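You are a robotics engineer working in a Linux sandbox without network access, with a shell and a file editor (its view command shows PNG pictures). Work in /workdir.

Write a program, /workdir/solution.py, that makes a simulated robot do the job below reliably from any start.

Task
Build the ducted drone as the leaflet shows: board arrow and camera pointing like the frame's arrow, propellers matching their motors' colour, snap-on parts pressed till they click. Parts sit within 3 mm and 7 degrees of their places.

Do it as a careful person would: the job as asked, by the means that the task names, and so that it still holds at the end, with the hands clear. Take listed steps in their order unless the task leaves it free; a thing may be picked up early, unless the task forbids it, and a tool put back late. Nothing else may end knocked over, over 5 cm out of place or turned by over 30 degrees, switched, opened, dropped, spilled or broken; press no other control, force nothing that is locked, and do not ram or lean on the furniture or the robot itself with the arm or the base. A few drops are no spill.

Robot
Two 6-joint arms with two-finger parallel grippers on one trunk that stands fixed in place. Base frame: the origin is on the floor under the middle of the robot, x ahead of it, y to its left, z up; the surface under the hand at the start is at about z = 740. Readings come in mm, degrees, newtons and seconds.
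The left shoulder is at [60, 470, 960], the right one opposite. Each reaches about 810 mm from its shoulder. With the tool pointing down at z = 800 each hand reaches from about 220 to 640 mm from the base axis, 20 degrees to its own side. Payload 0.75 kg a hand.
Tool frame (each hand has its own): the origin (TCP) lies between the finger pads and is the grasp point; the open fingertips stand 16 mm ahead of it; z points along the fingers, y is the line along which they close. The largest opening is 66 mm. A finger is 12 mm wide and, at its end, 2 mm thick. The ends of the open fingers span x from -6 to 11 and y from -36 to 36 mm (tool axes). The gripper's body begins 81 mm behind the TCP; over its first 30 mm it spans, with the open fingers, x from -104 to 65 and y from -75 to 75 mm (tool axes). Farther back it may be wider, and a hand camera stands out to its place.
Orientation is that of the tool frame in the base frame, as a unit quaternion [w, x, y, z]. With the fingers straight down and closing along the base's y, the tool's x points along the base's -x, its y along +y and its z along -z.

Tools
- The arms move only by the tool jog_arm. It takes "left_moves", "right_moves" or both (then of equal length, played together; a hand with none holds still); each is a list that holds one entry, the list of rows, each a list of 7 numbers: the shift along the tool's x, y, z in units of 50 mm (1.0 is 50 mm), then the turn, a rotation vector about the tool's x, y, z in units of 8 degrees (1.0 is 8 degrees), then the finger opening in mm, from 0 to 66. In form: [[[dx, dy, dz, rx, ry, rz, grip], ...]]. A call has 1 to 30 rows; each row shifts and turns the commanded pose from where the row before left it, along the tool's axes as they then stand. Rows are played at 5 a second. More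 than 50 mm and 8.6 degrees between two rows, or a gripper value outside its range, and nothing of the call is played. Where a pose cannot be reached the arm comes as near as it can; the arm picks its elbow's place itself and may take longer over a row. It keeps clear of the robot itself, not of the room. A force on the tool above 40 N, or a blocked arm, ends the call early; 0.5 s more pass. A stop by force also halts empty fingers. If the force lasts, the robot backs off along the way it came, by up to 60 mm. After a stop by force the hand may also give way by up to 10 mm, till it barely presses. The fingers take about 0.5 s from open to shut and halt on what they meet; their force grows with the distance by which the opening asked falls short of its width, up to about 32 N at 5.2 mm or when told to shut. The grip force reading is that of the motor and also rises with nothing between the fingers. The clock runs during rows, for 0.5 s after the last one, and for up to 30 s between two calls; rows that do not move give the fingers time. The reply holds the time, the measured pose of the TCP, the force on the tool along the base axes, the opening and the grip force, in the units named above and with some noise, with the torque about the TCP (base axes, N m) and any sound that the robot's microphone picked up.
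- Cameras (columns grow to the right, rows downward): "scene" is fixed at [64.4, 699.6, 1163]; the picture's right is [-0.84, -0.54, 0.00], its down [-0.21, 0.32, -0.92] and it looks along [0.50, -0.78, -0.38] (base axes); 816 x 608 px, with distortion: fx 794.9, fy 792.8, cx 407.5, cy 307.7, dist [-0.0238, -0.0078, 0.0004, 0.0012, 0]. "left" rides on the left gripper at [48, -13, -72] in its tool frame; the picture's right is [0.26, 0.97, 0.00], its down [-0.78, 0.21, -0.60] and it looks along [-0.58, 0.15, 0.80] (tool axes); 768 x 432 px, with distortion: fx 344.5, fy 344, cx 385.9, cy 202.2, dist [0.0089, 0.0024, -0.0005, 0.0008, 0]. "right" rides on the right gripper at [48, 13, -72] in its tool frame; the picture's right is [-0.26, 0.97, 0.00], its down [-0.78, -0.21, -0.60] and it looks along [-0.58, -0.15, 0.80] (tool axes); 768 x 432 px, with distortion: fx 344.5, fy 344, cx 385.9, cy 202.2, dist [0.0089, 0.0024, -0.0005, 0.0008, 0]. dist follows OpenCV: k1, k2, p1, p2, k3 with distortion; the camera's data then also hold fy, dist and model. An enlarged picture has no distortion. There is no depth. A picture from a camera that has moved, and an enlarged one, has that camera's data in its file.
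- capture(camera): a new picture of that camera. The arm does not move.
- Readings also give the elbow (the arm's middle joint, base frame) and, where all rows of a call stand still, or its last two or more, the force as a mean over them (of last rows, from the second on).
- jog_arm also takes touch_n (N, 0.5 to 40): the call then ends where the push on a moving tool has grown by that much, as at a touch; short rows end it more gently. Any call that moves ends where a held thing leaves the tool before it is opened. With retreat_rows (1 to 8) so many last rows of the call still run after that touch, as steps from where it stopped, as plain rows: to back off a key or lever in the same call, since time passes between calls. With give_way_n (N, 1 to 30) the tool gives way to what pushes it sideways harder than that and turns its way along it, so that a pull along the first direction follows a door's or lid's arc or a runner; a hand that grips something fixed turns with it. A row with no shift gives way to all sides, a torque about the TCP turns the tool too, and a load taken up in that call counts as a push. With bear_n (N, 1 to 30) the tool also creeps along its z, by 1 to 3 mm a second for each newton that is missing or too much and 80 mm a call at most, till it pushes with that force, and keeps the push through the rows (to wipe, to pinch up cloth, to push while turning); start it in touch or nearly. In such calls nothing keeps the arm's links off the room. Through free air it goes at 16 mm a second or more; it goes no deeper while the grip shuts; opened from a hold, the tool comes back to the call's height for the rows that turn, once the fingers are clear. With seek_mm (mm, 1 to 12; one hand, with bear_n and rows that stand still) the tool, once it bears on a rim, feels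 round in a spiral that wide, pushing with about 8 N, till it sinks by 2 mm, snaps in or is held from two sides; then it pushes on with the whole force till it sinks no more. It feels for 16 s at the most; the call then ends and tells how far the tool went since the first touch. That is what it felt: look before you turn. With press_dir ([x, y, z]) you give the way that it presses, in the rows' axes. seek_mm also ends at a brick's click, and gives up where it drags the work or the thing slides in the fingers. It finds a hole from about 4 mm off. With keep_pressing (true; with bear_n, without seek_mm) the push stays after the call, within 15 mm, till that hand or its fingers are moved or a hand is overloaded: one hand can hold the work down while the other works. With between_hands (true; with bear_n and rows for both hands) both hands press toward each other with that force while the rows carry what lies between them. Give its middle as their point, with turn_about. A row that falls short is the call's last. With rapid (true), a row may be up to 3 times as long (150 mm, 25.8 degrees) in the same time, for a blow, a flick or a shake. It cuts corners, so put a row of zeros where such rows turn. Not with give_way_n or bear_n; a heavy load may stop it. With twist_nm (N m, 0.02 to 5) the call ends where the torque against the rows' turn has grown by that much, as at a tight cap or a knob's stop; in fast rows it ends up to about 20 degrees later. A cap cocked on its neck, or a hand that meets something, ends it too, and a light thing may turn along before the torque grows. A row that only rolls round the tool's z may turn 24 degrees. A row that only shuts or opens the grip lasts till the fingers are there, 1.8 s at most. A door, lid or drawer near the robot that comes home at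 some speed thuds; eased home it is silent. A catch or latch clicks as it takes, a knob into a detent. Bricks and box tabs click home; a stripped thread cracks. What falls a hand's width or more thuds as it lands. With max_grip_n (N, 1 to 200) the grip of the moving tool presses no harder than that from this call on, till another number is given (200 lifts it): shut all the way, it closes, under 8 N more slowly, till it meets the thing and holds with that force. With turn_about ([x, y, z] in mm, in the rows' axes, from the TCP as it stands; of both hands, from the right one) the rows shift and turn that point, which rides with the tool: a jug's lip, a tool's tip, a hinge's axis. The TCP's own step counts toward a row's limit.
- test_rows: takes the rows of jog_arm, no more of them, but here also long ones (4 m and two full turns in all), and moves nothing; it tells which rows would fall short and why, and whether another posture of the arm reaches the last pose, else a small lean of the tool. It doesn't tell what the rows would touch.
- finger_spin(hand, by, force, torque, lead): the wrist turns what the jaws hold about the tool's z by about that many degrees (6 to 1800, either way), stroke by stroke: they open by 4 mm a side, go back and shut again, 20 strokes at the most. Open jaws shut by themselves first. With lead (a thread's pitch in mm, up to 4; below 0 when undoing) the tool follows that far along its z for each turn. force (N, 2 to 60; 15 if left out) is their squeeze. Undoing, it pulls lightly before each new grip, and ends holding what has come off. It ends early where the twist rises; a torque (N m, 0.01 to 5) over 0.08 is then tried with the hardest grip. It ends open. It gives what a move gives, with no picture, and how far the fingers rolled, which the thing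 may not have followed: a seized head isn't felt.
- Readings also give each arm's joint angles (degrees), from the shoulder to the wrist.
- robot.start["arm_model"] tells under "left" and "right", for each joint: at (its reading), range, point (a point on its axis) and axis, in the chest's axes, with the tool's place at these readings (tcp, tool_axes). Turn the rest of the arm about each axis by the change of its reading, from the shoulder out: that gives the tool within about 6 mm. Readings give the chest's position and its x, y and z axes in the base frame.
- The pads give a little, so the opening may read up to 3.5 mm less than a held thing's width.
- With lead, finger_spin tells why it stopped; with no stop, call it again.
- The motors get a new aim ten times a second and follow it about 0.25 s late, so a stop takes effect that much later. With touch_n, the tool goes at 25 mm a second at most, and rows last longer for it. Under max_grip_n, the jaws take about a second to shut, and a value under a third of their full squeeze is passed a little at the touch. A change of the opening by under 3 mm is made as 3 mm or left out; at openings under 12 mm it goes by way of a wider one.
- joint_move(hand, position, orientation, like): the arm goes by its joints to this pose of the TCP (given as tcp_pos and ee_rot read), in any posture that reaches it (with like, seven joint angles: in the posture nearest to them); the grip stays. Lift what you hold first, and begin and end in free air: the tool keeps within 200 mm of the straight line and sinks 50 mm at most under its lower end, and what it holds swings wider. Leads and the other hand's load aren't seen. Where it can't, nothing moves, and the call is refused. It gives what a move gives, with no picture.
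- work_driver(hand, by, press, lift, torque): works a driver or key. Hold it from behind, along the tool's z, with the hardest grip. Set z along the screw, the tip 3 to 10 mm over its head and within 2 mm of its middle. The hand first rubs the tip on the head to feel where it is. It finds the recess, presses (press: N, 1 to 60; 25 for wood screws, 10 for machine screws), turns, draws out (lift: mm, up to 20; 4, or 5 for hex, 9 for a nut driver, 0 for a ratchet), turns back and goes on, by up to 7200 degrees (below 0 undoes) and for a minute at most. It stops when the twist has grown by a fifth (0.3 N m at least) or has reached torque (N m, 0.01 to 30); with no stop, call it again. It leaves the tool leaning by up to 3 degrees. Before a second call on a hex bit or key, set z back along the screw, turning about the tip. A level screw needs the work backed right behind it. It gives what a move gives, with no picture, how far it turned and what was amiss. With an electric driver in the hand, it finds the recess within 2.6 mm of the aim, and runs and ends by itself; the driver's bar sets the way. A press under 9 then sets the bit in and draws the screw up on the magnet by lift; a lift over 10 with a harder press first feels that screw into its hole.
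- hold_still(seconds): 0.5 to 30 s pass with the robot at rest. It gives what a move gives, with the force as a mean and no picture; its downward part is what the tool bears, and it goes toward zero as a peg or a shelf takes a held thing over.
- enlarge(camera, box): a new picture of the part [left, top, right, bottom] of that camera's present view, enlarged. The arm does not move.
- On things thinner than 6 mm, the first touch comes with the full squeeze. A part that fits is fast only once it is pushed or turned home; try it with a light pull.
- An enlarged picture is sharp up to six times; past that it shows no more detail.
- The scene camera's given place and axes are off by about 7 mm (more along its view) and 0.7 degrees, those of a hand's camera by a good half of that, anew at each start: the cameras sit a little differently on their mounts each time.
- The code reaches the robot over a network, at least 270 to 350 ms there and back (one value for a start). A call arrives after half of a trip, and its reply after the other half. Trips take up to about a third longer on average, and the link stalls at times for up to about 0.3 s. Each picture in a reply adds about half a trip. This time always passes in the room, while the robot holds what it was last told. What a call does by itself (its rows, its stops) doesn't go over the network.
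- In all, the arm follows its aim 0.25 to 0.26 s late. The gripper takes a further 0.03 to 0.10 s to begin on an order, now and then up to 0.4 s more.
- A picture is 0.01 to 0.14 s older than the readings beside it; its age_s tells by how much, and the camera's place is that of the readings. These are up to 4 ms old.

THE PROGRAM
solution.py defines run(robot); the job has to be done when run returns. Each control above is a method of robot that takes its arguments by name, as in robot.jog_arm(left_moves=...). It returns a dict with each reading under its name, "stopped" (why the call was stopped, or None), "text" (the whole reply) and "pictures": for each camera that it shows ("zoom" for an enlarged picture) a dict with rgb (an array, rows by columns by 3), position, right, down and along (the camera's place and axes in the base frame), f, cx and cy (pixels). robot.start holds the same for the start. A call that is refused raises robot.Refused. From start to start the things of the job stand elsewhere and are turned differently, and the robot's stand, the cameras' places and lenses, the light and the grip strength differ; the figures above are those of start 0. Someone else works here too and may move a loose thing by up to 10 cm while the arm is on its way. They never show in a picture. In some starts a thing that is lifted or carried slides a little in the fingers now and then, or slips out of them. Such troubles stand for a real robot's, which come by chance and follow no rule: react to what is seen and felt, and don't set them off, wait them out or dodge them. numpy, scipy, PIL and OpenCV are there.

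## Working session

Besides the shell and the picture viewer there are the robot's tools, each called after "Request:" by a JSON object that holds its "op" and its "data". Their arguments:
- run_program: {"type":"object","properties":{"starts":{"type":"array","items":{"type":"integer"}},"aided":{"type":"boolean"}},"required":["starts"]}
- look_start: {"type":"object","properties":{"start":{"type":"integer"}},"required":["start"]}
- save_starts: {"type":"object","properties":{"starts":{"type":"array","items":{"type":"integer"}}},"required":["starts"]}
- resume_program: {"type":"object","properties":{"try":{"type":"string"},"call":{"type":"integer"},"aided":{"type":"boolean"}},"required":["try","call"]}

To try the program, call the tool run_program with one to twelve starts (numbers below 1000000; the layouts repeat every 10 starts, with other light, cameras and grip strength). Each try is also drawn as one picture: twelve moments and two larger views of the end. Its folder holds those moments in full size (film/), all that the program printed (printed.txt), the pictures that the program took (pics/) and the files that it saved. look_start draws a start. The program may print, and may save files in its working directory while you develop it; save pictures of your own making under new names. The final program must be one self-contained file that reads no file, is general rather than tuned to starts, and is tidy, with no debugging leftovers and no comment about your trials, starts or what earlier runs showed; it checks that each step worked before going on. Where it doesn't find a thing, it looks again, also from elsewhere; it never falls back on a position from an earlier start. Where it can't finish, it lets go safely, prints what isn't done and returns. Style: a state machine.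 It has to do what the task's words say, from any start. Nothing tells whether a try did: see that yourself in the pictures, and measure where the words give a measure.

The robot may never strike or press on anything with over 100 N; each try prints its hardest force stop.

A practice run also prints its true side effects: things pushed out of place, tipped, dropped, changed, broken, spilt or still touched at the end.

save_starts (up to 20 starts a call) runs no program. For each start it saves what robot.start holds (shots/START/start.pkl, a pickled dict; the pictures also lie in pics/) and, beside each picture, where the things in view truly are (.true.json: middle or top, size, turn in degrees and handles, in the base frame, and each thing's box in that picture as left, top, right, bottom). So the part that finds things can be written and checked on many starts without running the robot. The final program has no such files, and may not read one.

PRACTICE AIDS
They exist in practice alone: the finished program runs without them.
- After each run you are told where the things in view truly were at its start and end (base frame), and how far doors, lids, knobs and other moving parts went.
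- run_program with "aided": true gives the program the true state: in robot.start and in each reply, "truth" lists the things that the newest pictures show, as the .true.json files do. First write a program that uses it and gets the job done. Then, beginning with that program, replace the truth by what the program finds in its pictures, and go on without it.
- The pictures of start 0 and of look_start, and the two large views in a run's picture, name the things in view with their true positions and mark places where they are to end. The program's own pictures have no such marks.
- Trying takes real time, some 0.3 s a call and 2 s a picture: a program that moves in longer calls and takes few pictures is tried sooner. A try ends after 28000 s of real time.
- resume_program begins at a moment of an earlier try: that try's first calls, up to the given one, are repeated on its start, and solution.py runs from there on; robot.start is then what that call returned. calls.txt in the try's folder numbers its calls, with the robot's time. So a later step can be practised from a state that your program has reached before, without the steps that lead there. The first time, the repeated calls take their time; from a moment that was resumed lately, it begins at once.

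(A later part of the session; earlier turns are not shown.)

View /tmp/m0.png

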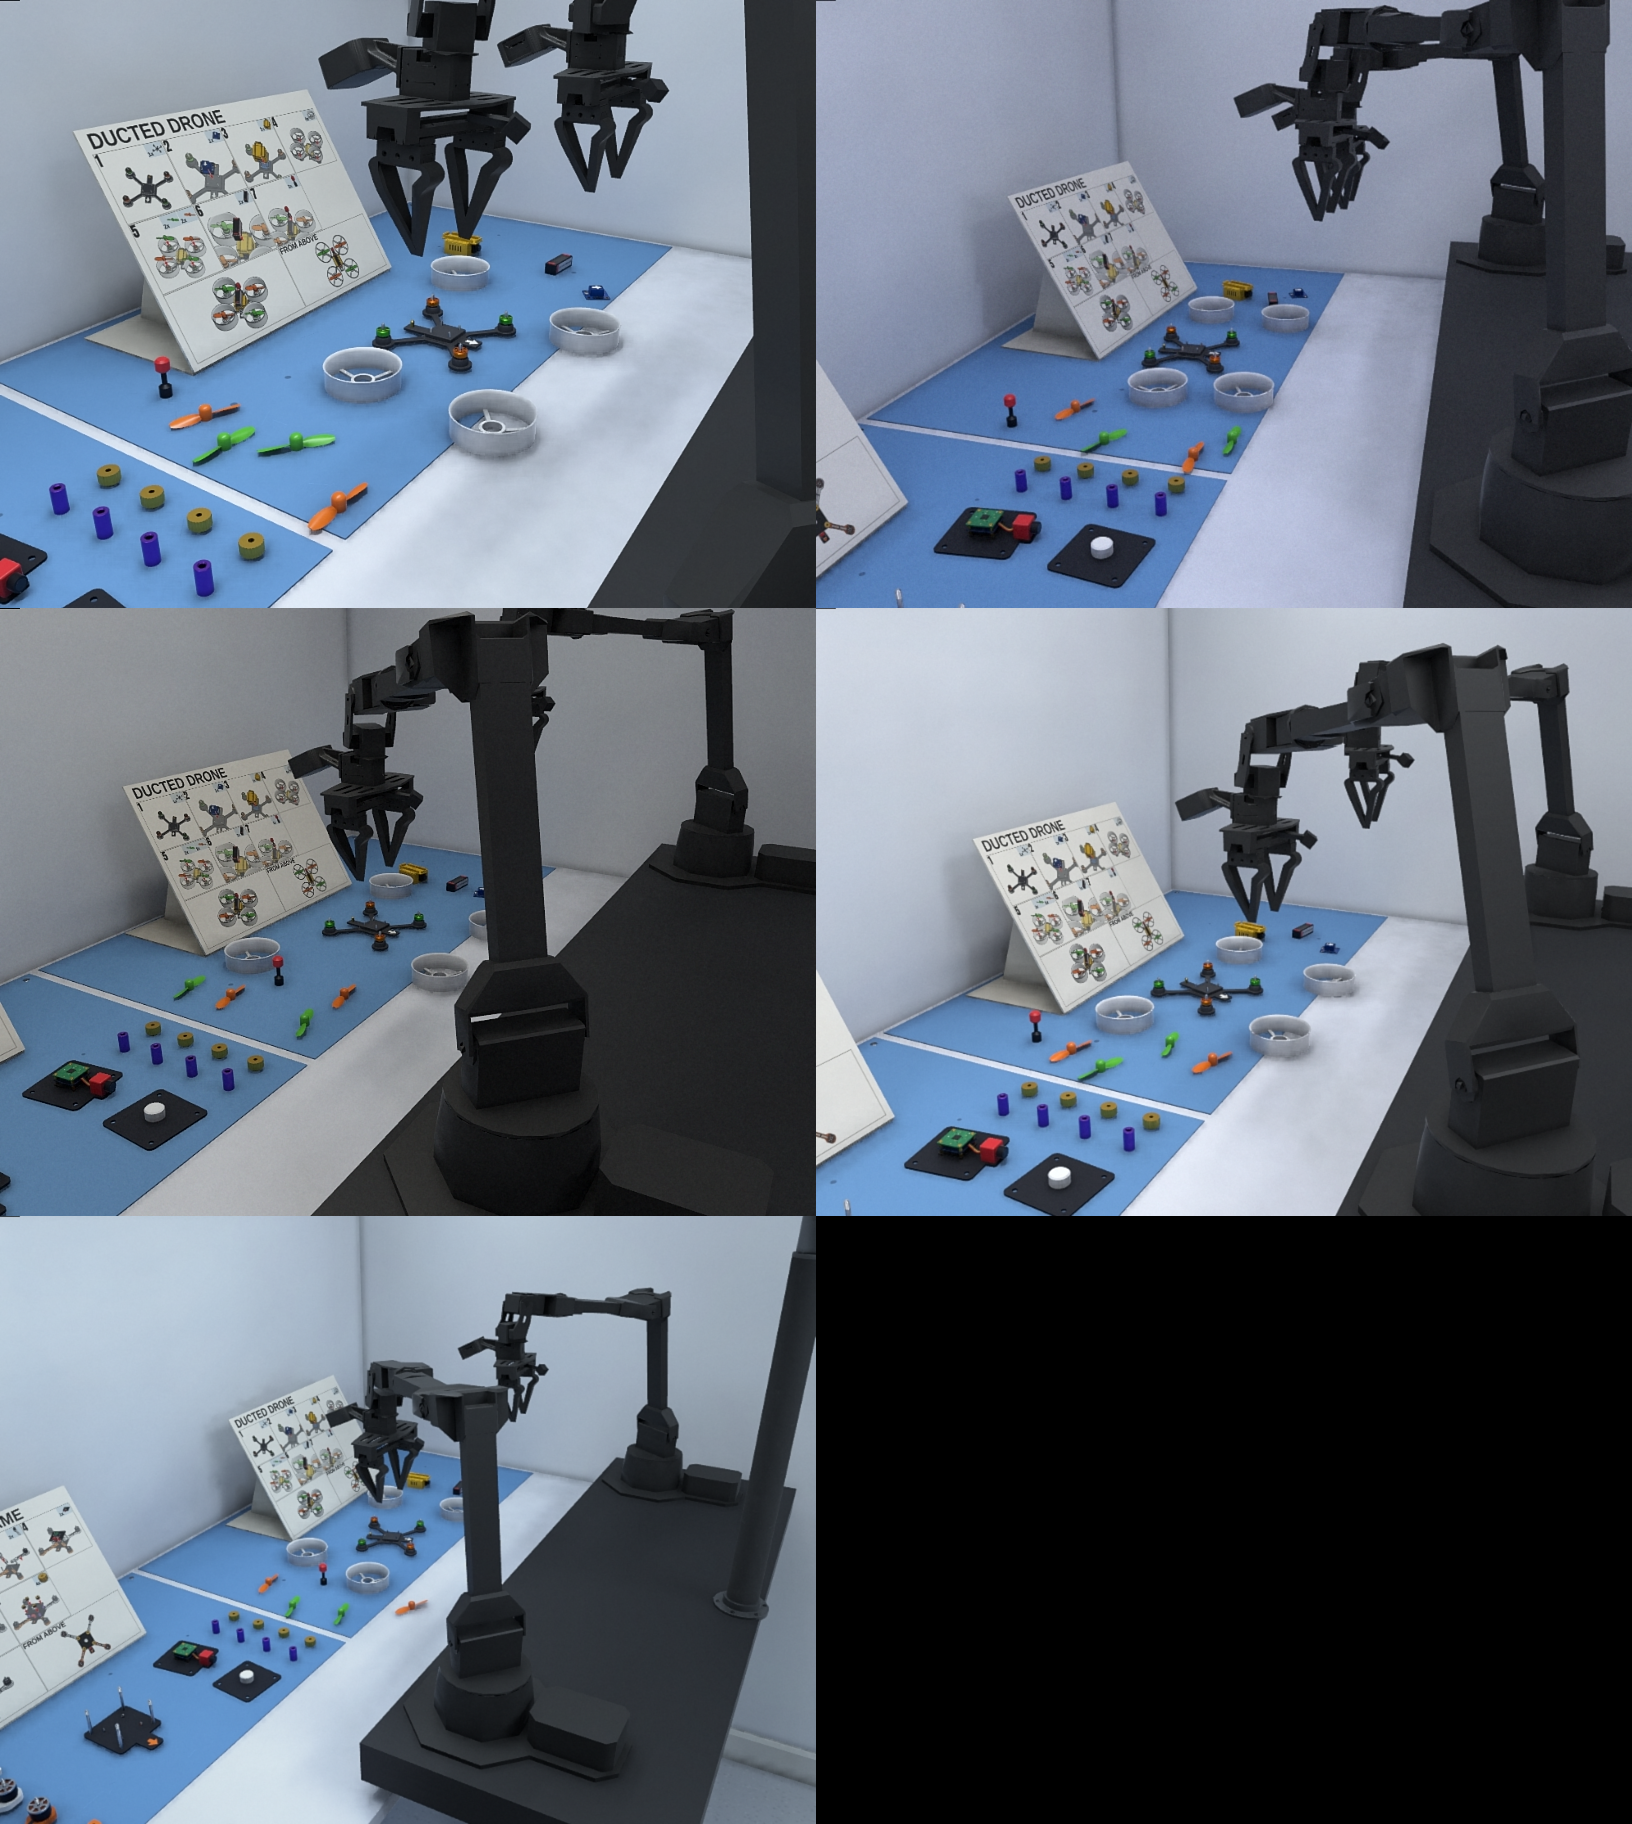

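View /tmp/m1.png

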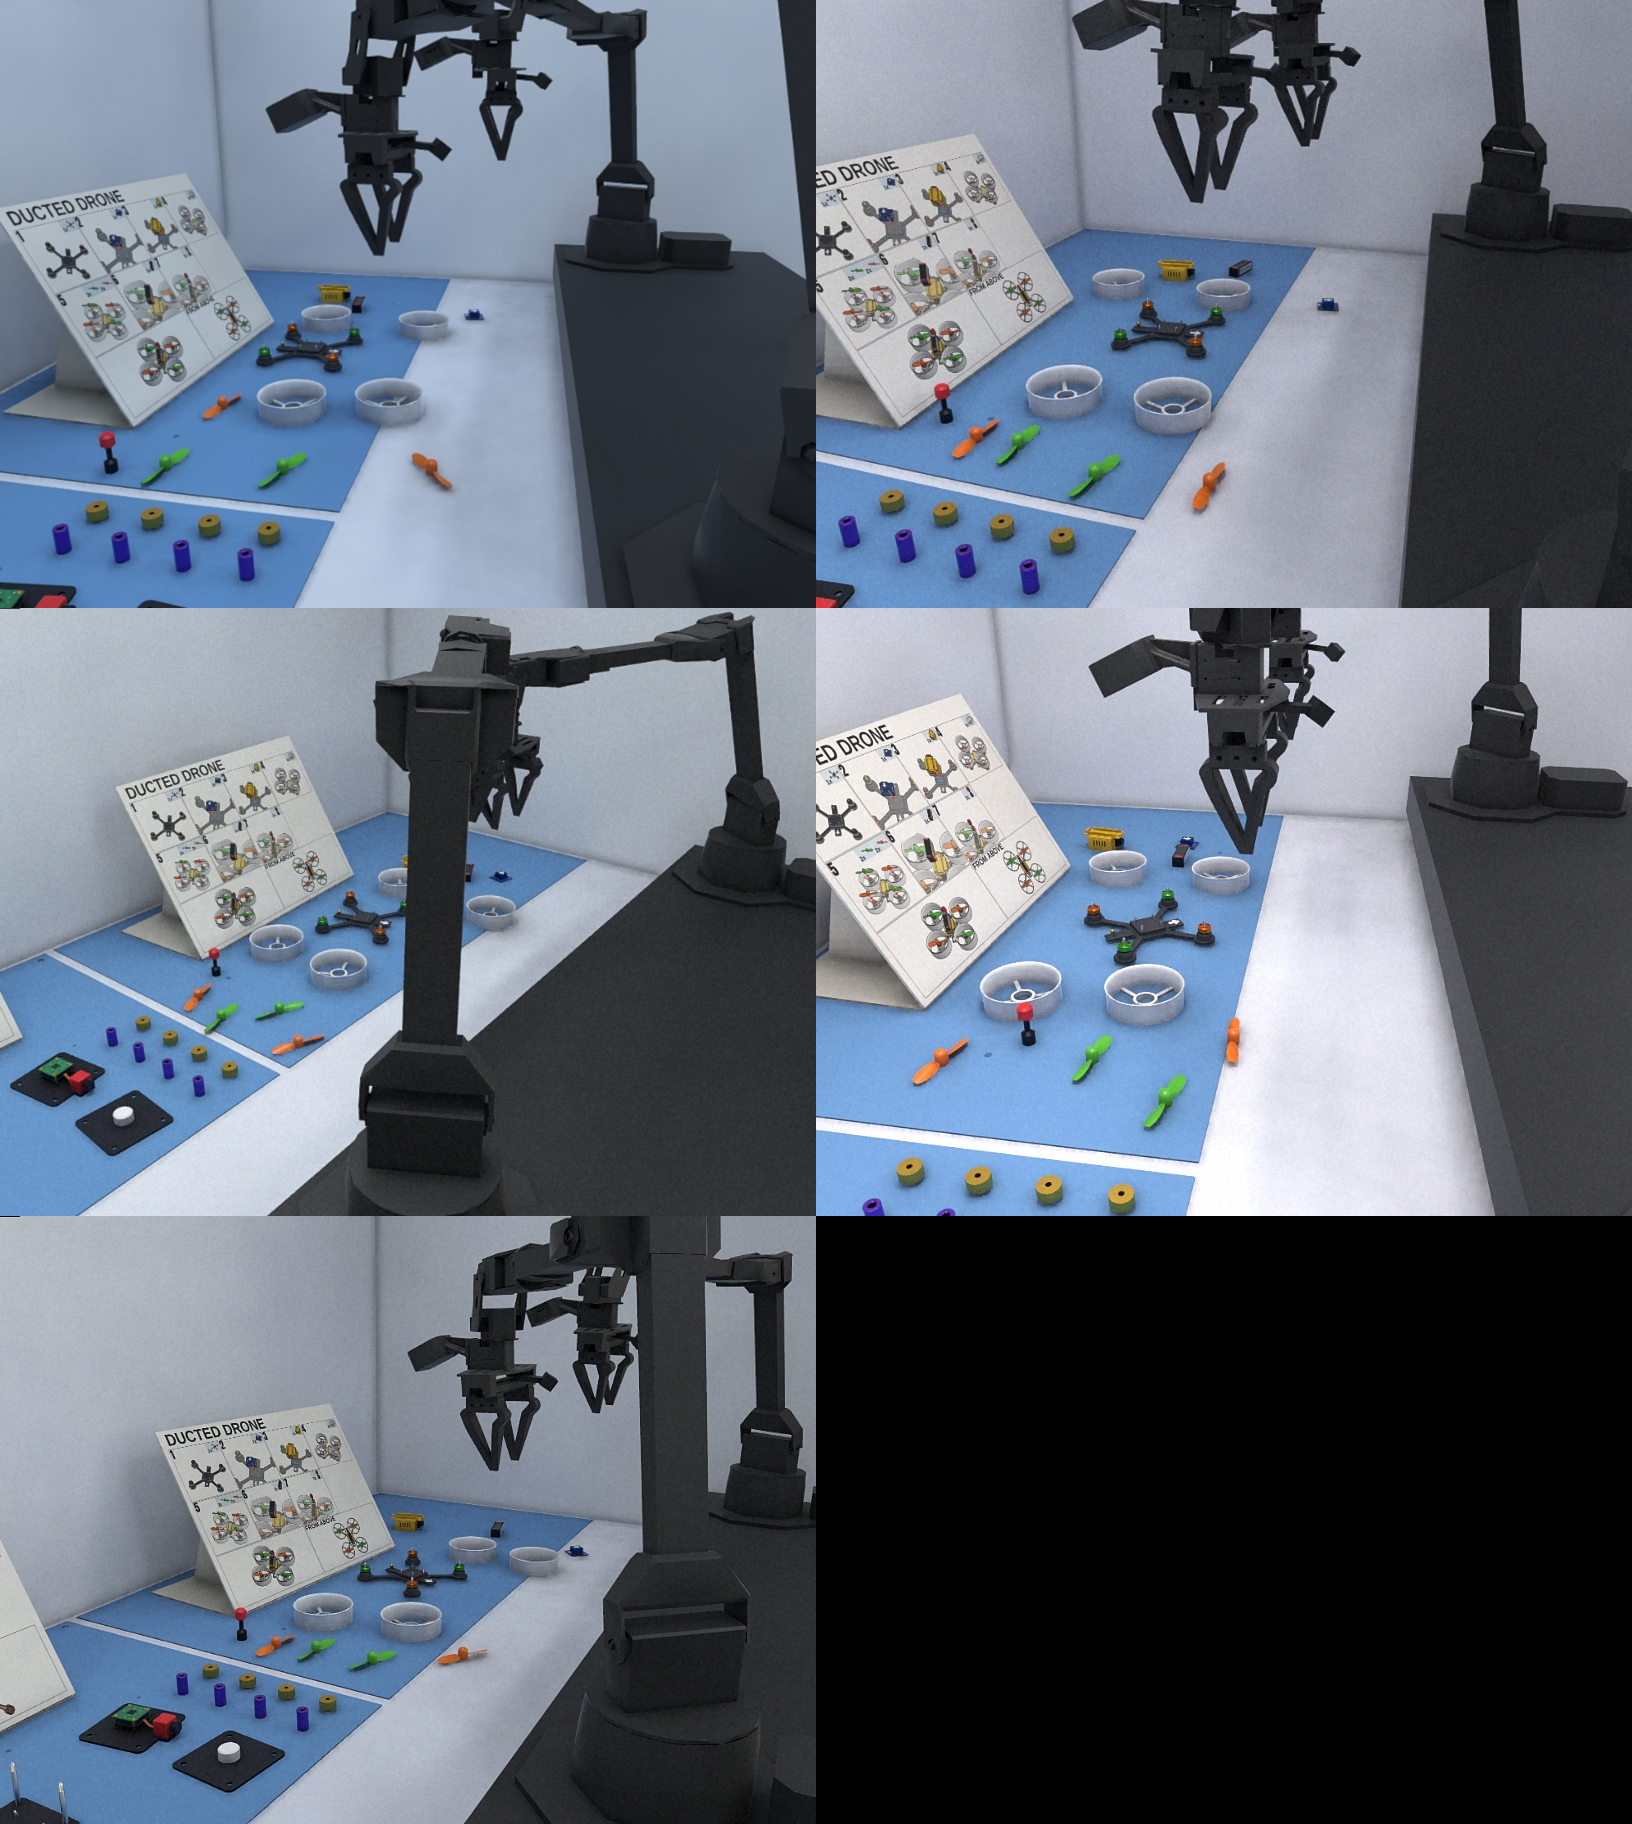

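```bash
cd /workdir; cat > solution.py <<'E'
import numpy as np, pickle
from scipy.spatial.transform import Rotation as Rot
def q2R(q): return Rot.from_quat([q[1],q[2],q[3],q[0]]).as_matrix()
DOWN=np.diag([-1.,1,-1])
def Rz(a): return Rot.from_euler('z',a,degrees=True).as_matrix()
def Ry(a): return Rot.from_euler('y',a,degrees=True).as_matrix()
class Arm:
    def __init__(s,robot,h):
        s.r=robot;s.h=h;s.p=np.array(robot.start[h+'_tcp_pos']);s.R=q2R(robot.start[h+'_ee_rot']);s.g=66
    def go(s,p,R,g=None,step=30,**k):
        if g is not None: s.g=g
        p=np.array(p,float)
        rv=Rot.from_matrix(s.R.T@R).as_rotvec()
        n=int(max(1,np.ceil(np.linalg.norm(p-s.p)/step),np.ceil(np.degrees(np.linalg.norm(rv))/8)))
        rows=[];Rc=s.R
        for i in range(n):
            rows.append([*(Rc.T@(p-s.p)/n/50),*(np.degrees(rv)/n/8),s.g]);Rc=Rc@Rot.from_rotvec(rv/n).as_matrix()
        s.p=p;s.R=R
        o=s.r.jog_arm(**{s.h+'_moves':[[[float(v) for v in r] for r in rows]]},**k)
        print('cmd',p,'got',o[s.h+'_tcp_pos'],np.round(np.degrees(Rot.from_matrix(q2R(o[s.h+'_ee_rot'])@R.T).as_rotvec()),1),o['stopped'],list(o['pictures']))
        return o
def run(robot):
    for b in ([70,85,400,380],[80,140,220,245],[200,100,340,205],[120,190,260,295],[200,190,340,295],[190,240,390,340],[370,280,520,390]):
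        o=robot.enlarge(camera='scene',box=b)
    print(o['text']); print({k:(v.shape if k=='rgb' else v) for k,v in o['pictures']['zoom'].items()})
    R=Arm(robot,'right')
    o=R.go([560,-100,1000],Ry(-15)@DOWN)
    print(o['text']); print(o.keys())
    robot.capture(camera='right')
    for b in ([200,0,560,200],[200,150,560,350],[200,230,560,430]):
        robot.enlarge(camera='right',box=b)
    o=R.go([500,-92,830],DOWN)
    o=robot.capture(camera='right')
    print(o['text']);print(o.get('truth'))
    robot.enlarge(camera='right',box=[200,0,560,200])
    o=R.go([528,-92,800],DOWN)
    robot.capture(camera='right')
    robot.enlarge(camera='right',box=[200,0,560,200])
    for p in ([426,-342,800],[515,-414,800],[683,-406,800],[618,-285,800]):
        o=R.go([p[0]-20,p[1],830],DOWN)
        o=R.go([p[0]-20,p[1],800],DOWN)
        robot.capture(camera='right')
        robot.enlarge(camera='right',box=[260,50,500,230])
        o=R.go([p[0]-20,p[1],830],DOWN)
E
```

```text
(no output)
```

Request:
{"op": "run_program", "data": {"starts": [0], "aided": true}}

```text
start 0: the program ran to its end; ended at 33 s after 38 calls; force stops 0; side effects: none; picture: runs/002_start0/film.png
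truly, at the start (base frame, mm): ducted drone frame middle [528.0, -92.0, 756.0], turned -90.0 degrees; flight board middle [426.0, -342.0, 746.0], turned -57.0 degrees; propeller duct middle [377.0, 72.0, 753.0], turned -97.0 degrees; propeller duct middle [385.0, -189.0, 753.0], turned -73.0 degrees; propeller duct middle [618.0, -285.0, 753.0], turned -90.0 degrees; propeller duct middle [545.0, 60.0, 753.0], turned -61.0 degrees; push-on propeller middle [428.0, 254.0, 748.0], turned -90.0 degrees; push-on propeller middle [579.0, 239.0, 748.0], turned -93.0 degrees; push-on propeller middle [636.0, 209.0, 748.0], turned -112.0 degrees; push-on propeller middle [521.0, 200.0, 748.0], turned -127.0 degrees; camera canopy middle [683.0, -406.0, 754.0], turned -90.0 degrees; clip-in battery middle [515.0, -414.0, 749.0], turned -4.0 degrees; video antenna middle [708.0, 199.0, 762.0], turned -86.0 degrees; thumb nut middle [450.0, 337.0, 746.0], turned -90.0 degrees; thumb nut middle [508.0, 337.0, 746.0], turned -90.0 degrees; spacer middle [450.0, 387.0, 752.0], turned -90.0 degrees
truly, at the end (base frame, mm): ducted drone frame middle [528.0, -92.0, 756.0], turned -90.0 degrees; flight board middle [426.0, -342.0, 746.0], turned -57.0 degrees; propeller duct middle [377.0, 72.0, 753.0], turned -97.0 degrees; propeller duct middle [385.0, -189.0, 753.0], turned -73.0 degrees; propeller duct middle [618.0, -285.0, 753.0], turned -90.0 degrees; propeller duct middle [545.0, 60.0, 753.0], turned -61.0 degrees; push-on propeller middle [428.0, 254.0, 748.0], turned -90.0 degrees; push-on propeller middle [579.0, 239.0, 748.0], turned -93.0 degrees; push-on propeller middle [636.0, 209.0, 748.0], turned -112.0 degrees; push-on propeller middle [521.0, 200.0, 748.0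], turned -127.0 degrees; camera canopy middle [683.0, -406.0, 754.0], turned -90.0 degrees; clip-in battery middle [515.0, -414.0, 749.0], turned -4.0 degrees; video antenna middle [708.0, 199.0, 762.0], turned -86.0 degrees; thumb nut middle [450.0, 337.0, 746.0], turned -90.0 degrees; thumb nut middle [508.0, 337.0, 746.0], turned -90.0 degrees; spacer middle [450.0, 387.0, 752.0], turned -90.0 degrees
, 'size': [85.0, 85.0, 26.0], 'yaw': -61.0, 'tilt': 0, 'foot_top_z': [740.0, 766.0]}, {'name': 'push-on propeller', 'centre': [428.0, 254.0, 748.0], 'size': [76.0, 13.0, 16.0], 'yaw': -90.0, 'tilt': 0, 'foot_top_z': [740.0, 756.0]}, {'name': 'push-on propeller', 'centre': [579.0, 239.0, 748.0], 'size': [76.0, 13.0, 16.0], 'yaw': -93.0, 'tilt': 0, 'foot_top_z': [740.0, 756.0]}, {'name': 'push-on propeller', 'centre': [636.0, 209.0, 748.0], 'size': [76.0, 13.0, 16.0], 'yaw': -112.0, 'tilt': 0, 'foot_top_z': [740.0, 756.0]}, {'name': 'push-on propeller', 'centre': [521.0, 200.0, 748.0], 'size': [76.0, 13.0, 16.0], 'yaw': -127.0, 'tilt': 0, 'foot_top_z': [740.0, 756.0]}, {'name': 'camera canopy', 'centre': [683.0, -406.0, 754.0], 'size': [43.0, 65.0, 29.0], 'yaw': -90.0, 'tilt': 0, 'foot_top_z': [740.0, 769.0]}, {'name': 'clip-in battery', 'centre': [515.0, -414.0, 749.0], 'size': [19.0, 58.0, 18.0], 'yaw': -4.0, 'tilt': 0, 'foot_top_z': [740.0, 758.0]}, {'name': 'video antenna', 'centre': [708.0, 199.0, 762.0], 'size': [16.0, 16.0, 45.0], 'yaw': -86.0, 'tilt': 0, 'foot_top_z': [740.0, 785.0]}, {'name': 'thumb nut', 'centre': [450.0, 337.0, 746.0], 'size': [19.0, 20.0, 13.0], 'yaw': -90.0, 'tilt': 0, 'foot_top_z': [740.0, 753.0]}, {'name': 'thumb nut', 'centre': [508.0, 337.0, 746.0], 'size': [19.0, 20.0, 13.0], 'yaw': -90.0, 'tilt': 0, 'foot_top_z': [740.0, 753.0]}, {'name':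 'spacer', 'centre': [450.0, 387.0, 752.0], 'size': [12.0, 12.0, 24.0], 'yaw': -90.0, 'tilt': 0, 'foot_top_z': [740.0, 764.0]}]
cmd [528. -92. 800.] got [476.4, -87.9, 800.9] [-0.1  2.9 -0.2] None []
cmd [ 406. -342.  830.] got [355.0, -334.5, 831.8] [ 0.   3.7 -0.1] None []
cmd [ 406. -342.  800.] got [355.7, -334.6, 809.1] [0.5 2.5 0.1] None []
cmd [ 406. -342.  830.] got [351.2, -337.5, 829.6] [ 0.   3.9 -0.1] None []
cmd [ 495. -414.  830.] got [440.2, -406.4, 830.1] [ 0.7  2.9 -0.2] None []
cmd [ 495. -414.  800.] got [443.8, -406.2, 804.6] [ 0.6  2.6 -0.1] None []
cmd [ 495. -414.  830.] got [438.6, -407.4, 821.8] [ 0.5  4.2 -0.1] None []
cmd [ 663. -406.  830.] got [612.3, -398.3, 824.0] [ 0.7  3.2 -0.1] None []
cmd [ 663. -406.  800.] got [612.0, -398.2, 796.9] [ 0.7  2.9 -0.2] None []
cmd [ 663. -406.  830.] got [608.3, -398.8, 807.6] [ 0.5  4.8 -0.1] None []
cmd [ 598. -285.  830.] got [543.8, -279.6, 813.3] [-0.3  4.5  0.3] None []
cmd [ 598. -285.  800.] got [547.1, -278.5, 799.3] [0.3 2.7 0.2] None []
cmd [ 598. -285.  830.] got [541.1, -280.8, 808.8] [-0.3  4.7  0.2] None []
```

```bash
cd /workdir; ls runs/002_start0 runs/002_start0/*/; cat runs/002_start0/calls.txt | cut -c1-250; cut -c1-400 runs/002_start0/printed.txt | head -80
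```

```text
runs/002_start0:
calls.txt
film
film.png
pics
printed.txt
solution.py

runs/002_start0/film/:
00_0s.png
01_6s.png
02_6s.png
03_12s.png
04_17s.png
05_17s.png
06_22s.png
07_22s.png
08_27s.png
09_33s.png
10_33s.png
11_33s.png

runs/002_start0/pics/:
000_left.json
000_left.png
000_right.json
000_right.png
000_scene.json
000_scene.png
001_zoom.json
001_zoom.png
002_zoom.json
002_zoom.png
003_zoom.json
003_zoom.png
004_zoom.json
004_zoom.png
005_zoom.json
005_zoom.png
006_zoom.json
006_zoom.png
007_zoom.json
007_zoom.png
010_right.json
010_right.png
011_zoom.json
011_zoom.png
012_zoom.json
012_zoom.png
013_zoom.json
013_zoom.png
015_right.json
015_right.png
016_zoom.json
016_zoom.png
019_right.json
019_right.png
020_zoom.json
020_zoom.png
023_right.json
023_right.png
025_zoom.json
025_zoom.png
029_right.json
029_right.png
030_zoom.json
030_zoom.png
035_right.json
035_right.png
036_zoom.json
036_zoom.png
041_right.json
041_right.png
042_zoom.json
042_zoom.png
1 0.2 s enlarge
2 0.7 s enlarge
3 1.4 s enlarge
4 1.8 s enlarge
5 2.3 s enlarge
6 2.7 s enlarge
7 3.2 s enlarge
8 5.6 s jog_arm
9 5.9 s capture
10 6.3 s enlarge
11 6.8 s enlarge
12 7.2 s enlarge
13 9.8 s jog_arm
14 10.1 s capture
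15 10.5 s enlarge
16 11.9 s jog_arm
17 12.2 s capture
18 12.7 s enlarge
19 15.7 s jog_arm
20 16.7 s jog_arm
21 17.0 s capture
22 17.5 s enlarge
23 18.6 s jog_arm
24 20.2 s jog_arm
25 21.3 s jog_arm
26 21.6 s capture
27 22.1 s enlarge
28 23.2 s jog_arm
29 25.5 s jog_arm
30 26.5 s jog_arm
31 26.8 s capture
32 27.2 s enlarge
33 28.4 s jog_arm
34 30.3 s jog_arm
35 31.3 s jog_arm
36 31.6 s capture
37 32.1 s enlarge
38 33.3 s jog_arm
5.44 times; it has an f, cx and cy of its own
{'position': array([  64.4,  699.6, 1163. ]), 'right': array([-0.8396, -0.5433,  0.    ]), 'down': array([-0.2082,  0.3218, -0.9236]), 'along': array([ 0.5018, -0.7755, -0.3833]), 'f': 4324.7, 'cx': 203.9, 'cy': 153.8, 'age_s': 0.035, 'rgb': (606, 816, 3)}
cmd [ 560. -100. 1000.] got [517.6, -96.2, 997.4] [ 0.3  3.1 -0.2] None []
t: 5.6
left_tcp_pos: [379.7, 174.2, 979.5]
left_ee_rot: [-0.004, 0.002, 1.0, 0.006]
left_force: [-1.6, 1.5, -0.8]
left_moment: [-0.2, -0.04, 0.03]
left_grip_width: 65.9
left_grasp_force: 0.1
left_joint angles: [42.9, 16.7, 0.0, 83.2, -0.2, 81.1, 42.7]
left_elbow: [165.1, 373.1, 1230.1]
right_tcp_pos: [517.6, -96.2, 997.4]
right_ee_rot: [0.104, 0.002, 0.995, 0.002]
right_force: [-7.4, -6.6, -1.3]
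right_moment: [0.24, -0.11, 0.05]
right_grip_width: 65.9
right_grasp_force: 0.0
right_joint angles: [41.8, 54.0, 0.0, 15.6, -7.8, 101.2, 39.9]
right_elbow: [267.0, -285.1, 1088.1]
right hand out of reach, approached as far as the arm can: row 7 (row 7: the arm is stretched; short by 14.0 mm and 1.0 degrees)
right joints allow a turn about the tool's z of: [130.0, -210.0]
chest position: [-0.1, 0.1, 960.0]
chest axes: [[1.0, 0.0, 0.0], [0.0, 1.0, 0.0], [0.0, 0.0, 1.0]]
dict_keys(['stopped', 'text', 't', 'left_tcp_pos', 'left_ee_rot', 'left_force', 'left_moment', 'left_grip_width', 'left_grasp_force', 'left_joint angles', 'left_elbow', 'right_tcp_pos', 'right_ee_rot', 'right_force', 'right_moment', 'right_grip_width', 'right_grasp_force', 'right_joint angles', 'right_elbow', 'right hand out of reach, approached as far as the arm can', "right joints allow a turn a
cmd [500. -92. 830.] got [453.7, -86.5, 836.2] [0.1 2.6 0. ] None []
taken
[{'name': 'ducted drone frame', 'centre': [528.0, -92.0, 756.0], 'size': [144.0, 136.0, 32.0], 'yaw': -90.0, 'tilt': 0, 'foot_top_z': [740.0, 772.0]}, {'name': 'flight board', 'centre': [426.0, -342.0, 746.0], 'size': [34.0, 34.0, 13.0], 'yaw': -57.0, 'tilt': 0, 'foot_top_z': [740.0, 753.0]}, {'name': 'propeller duct', 'centre': [377.0, 72.0, 753.0], 'size': [85.0, 85.0, 26.0], 'yaw': -97.0, 'tilt
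cmd [528. -92. 800.] got [476.4, -87.9, 800.9] [-0.1  2.9 -0.2] None []
cmd [ 406. -342.  830.] got [355.0, -334.5, 831.8] [ 0.   3.7 -0.1] None []
cmd [ 406. -342.  800.] got [355.7, -334.6, 809.1] [0.5 2.5 0.1] None []
cmd [ 406. -342.  830.] got [351.2, -337.5, 829.6] [ 0.   3.9 -0.1] None []
cmd [ 495. -414.  830.] got [440.2, -406.4, 830.1] [ 0.7  2.9 -0.2] None []
cmd [ 495. -414.  800.] got [443.8, -406.2, 804.6] [ 0.6  2.6 -0.1] None []
cmd [ 495. -414.  830.] got [438.6, -407.4, 821.8] [ 0.5  4.2 -0.1] None []
cmd [ 663. -406.  830.] got [612.3, -398.3, 824.0] [ 0.7  3.2 -0.1] None []
cmd [ 663. -406.  800.] got [612.0, -398.2, 796.9] [ 0.7  2.9 -0.2] None []
cmd [ 663. -406.  830.] got [608.3, -398.8, 807.6] [ 0.5  4.8 -0.1] None []
cmd [ 598. -285.  830.] got [543.8, -279.6, 813.3] [-0.3  4.5  0.3] None []
cmd [ 598. -285.  800.] got [547.1, -278.5, 799.3] [0.3 2.7 0.2] None []
cmd [ 598. -285.  830.] got [541.1, -280.8, 808.8] [-0.3  4.7  0.2] None []
```

View /workdir/runs/002_start0/film.png

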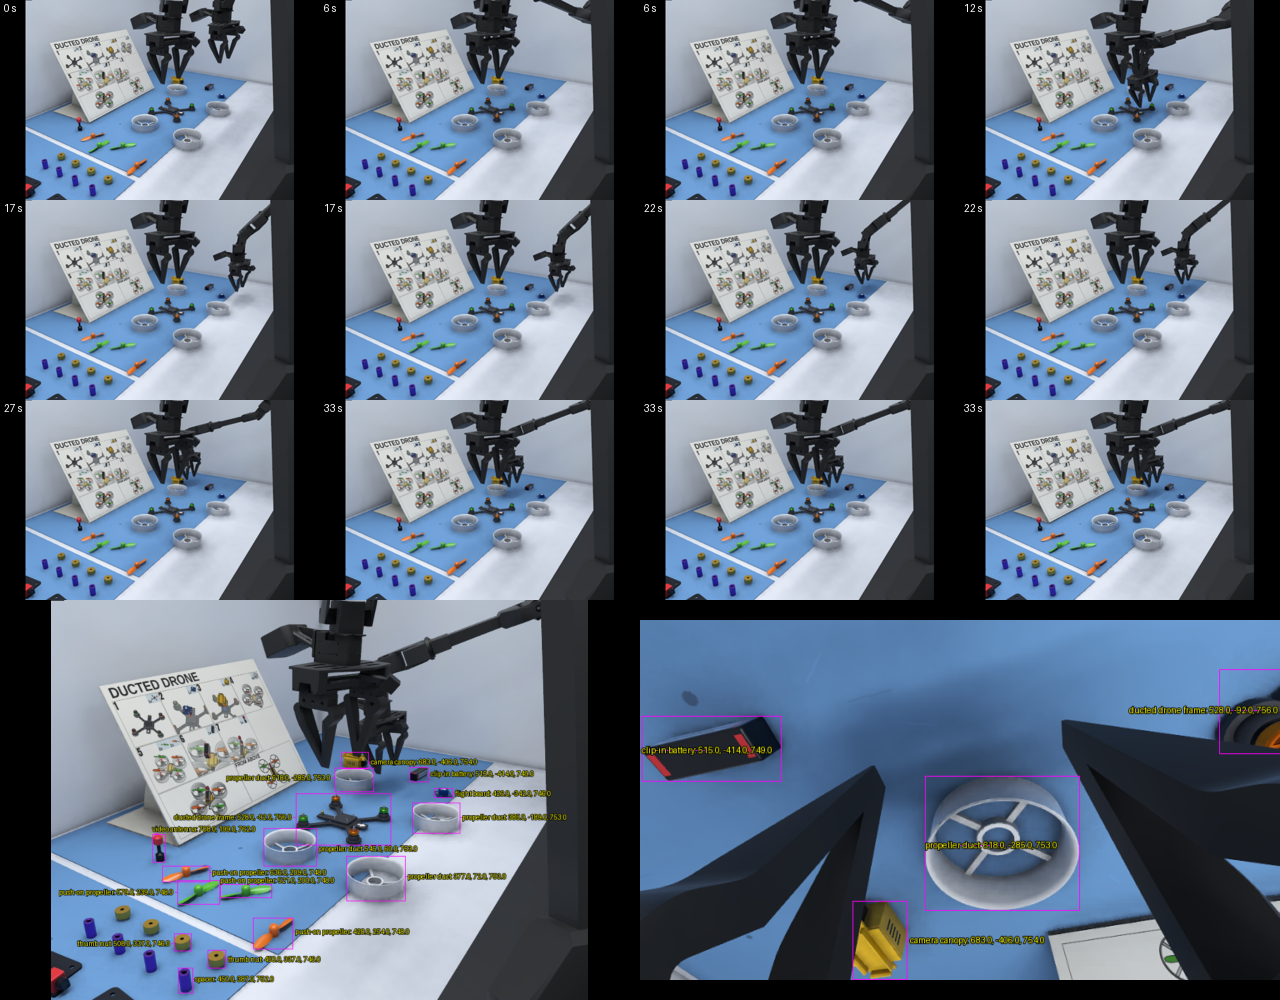

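View /workdir/runs/002_start0/pics/001_zoom.png

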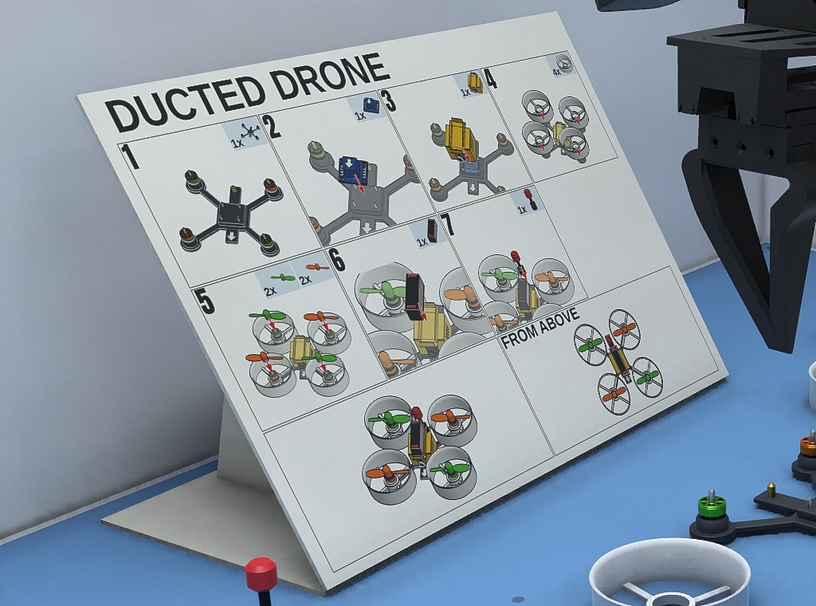

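```bash
cd /workdir; cat > mont.py <<'E'
import sys
from PIL import Image, ImageDraw
# usage: mont.py out cols width files...
out,cols,w=sys.argv[1],int(sys.argv[2]),int(sys.argv[3]);fs=sys.argv[4:]
ims=[Image.open(f).convert('RGB') for f in fs]
ims=[im.resize((w,int(im.height*w/im.width)),Image.LANCZOS) for im in ims]
h=max(i.height for i in ims);rows=(len(ims)+cols-1)//cols
W=Image.new('RGB',(w*cols,h*rows))
for i,(im,f) in enumerate(zip(ims,fs)):
    W.paste(im,((i%cols)*w,(i//cols)*h));ImageDraw.Draw(W).text(((i%cols)*w+3,(i//cols)*h+3),f.split('/')[-1][:-4],fill=(255,255,0))
W.save(out)
E
P=runs/002_start0/pics; python3 mont.py /tmp/a.png 2 816 $P/00[2-7]_zoom.png;  python3 mont.py /tmp/b.png 2 768 $P/01[0-6]*.png $P/019*.png $P/020*png
```

```text
(no output)
```

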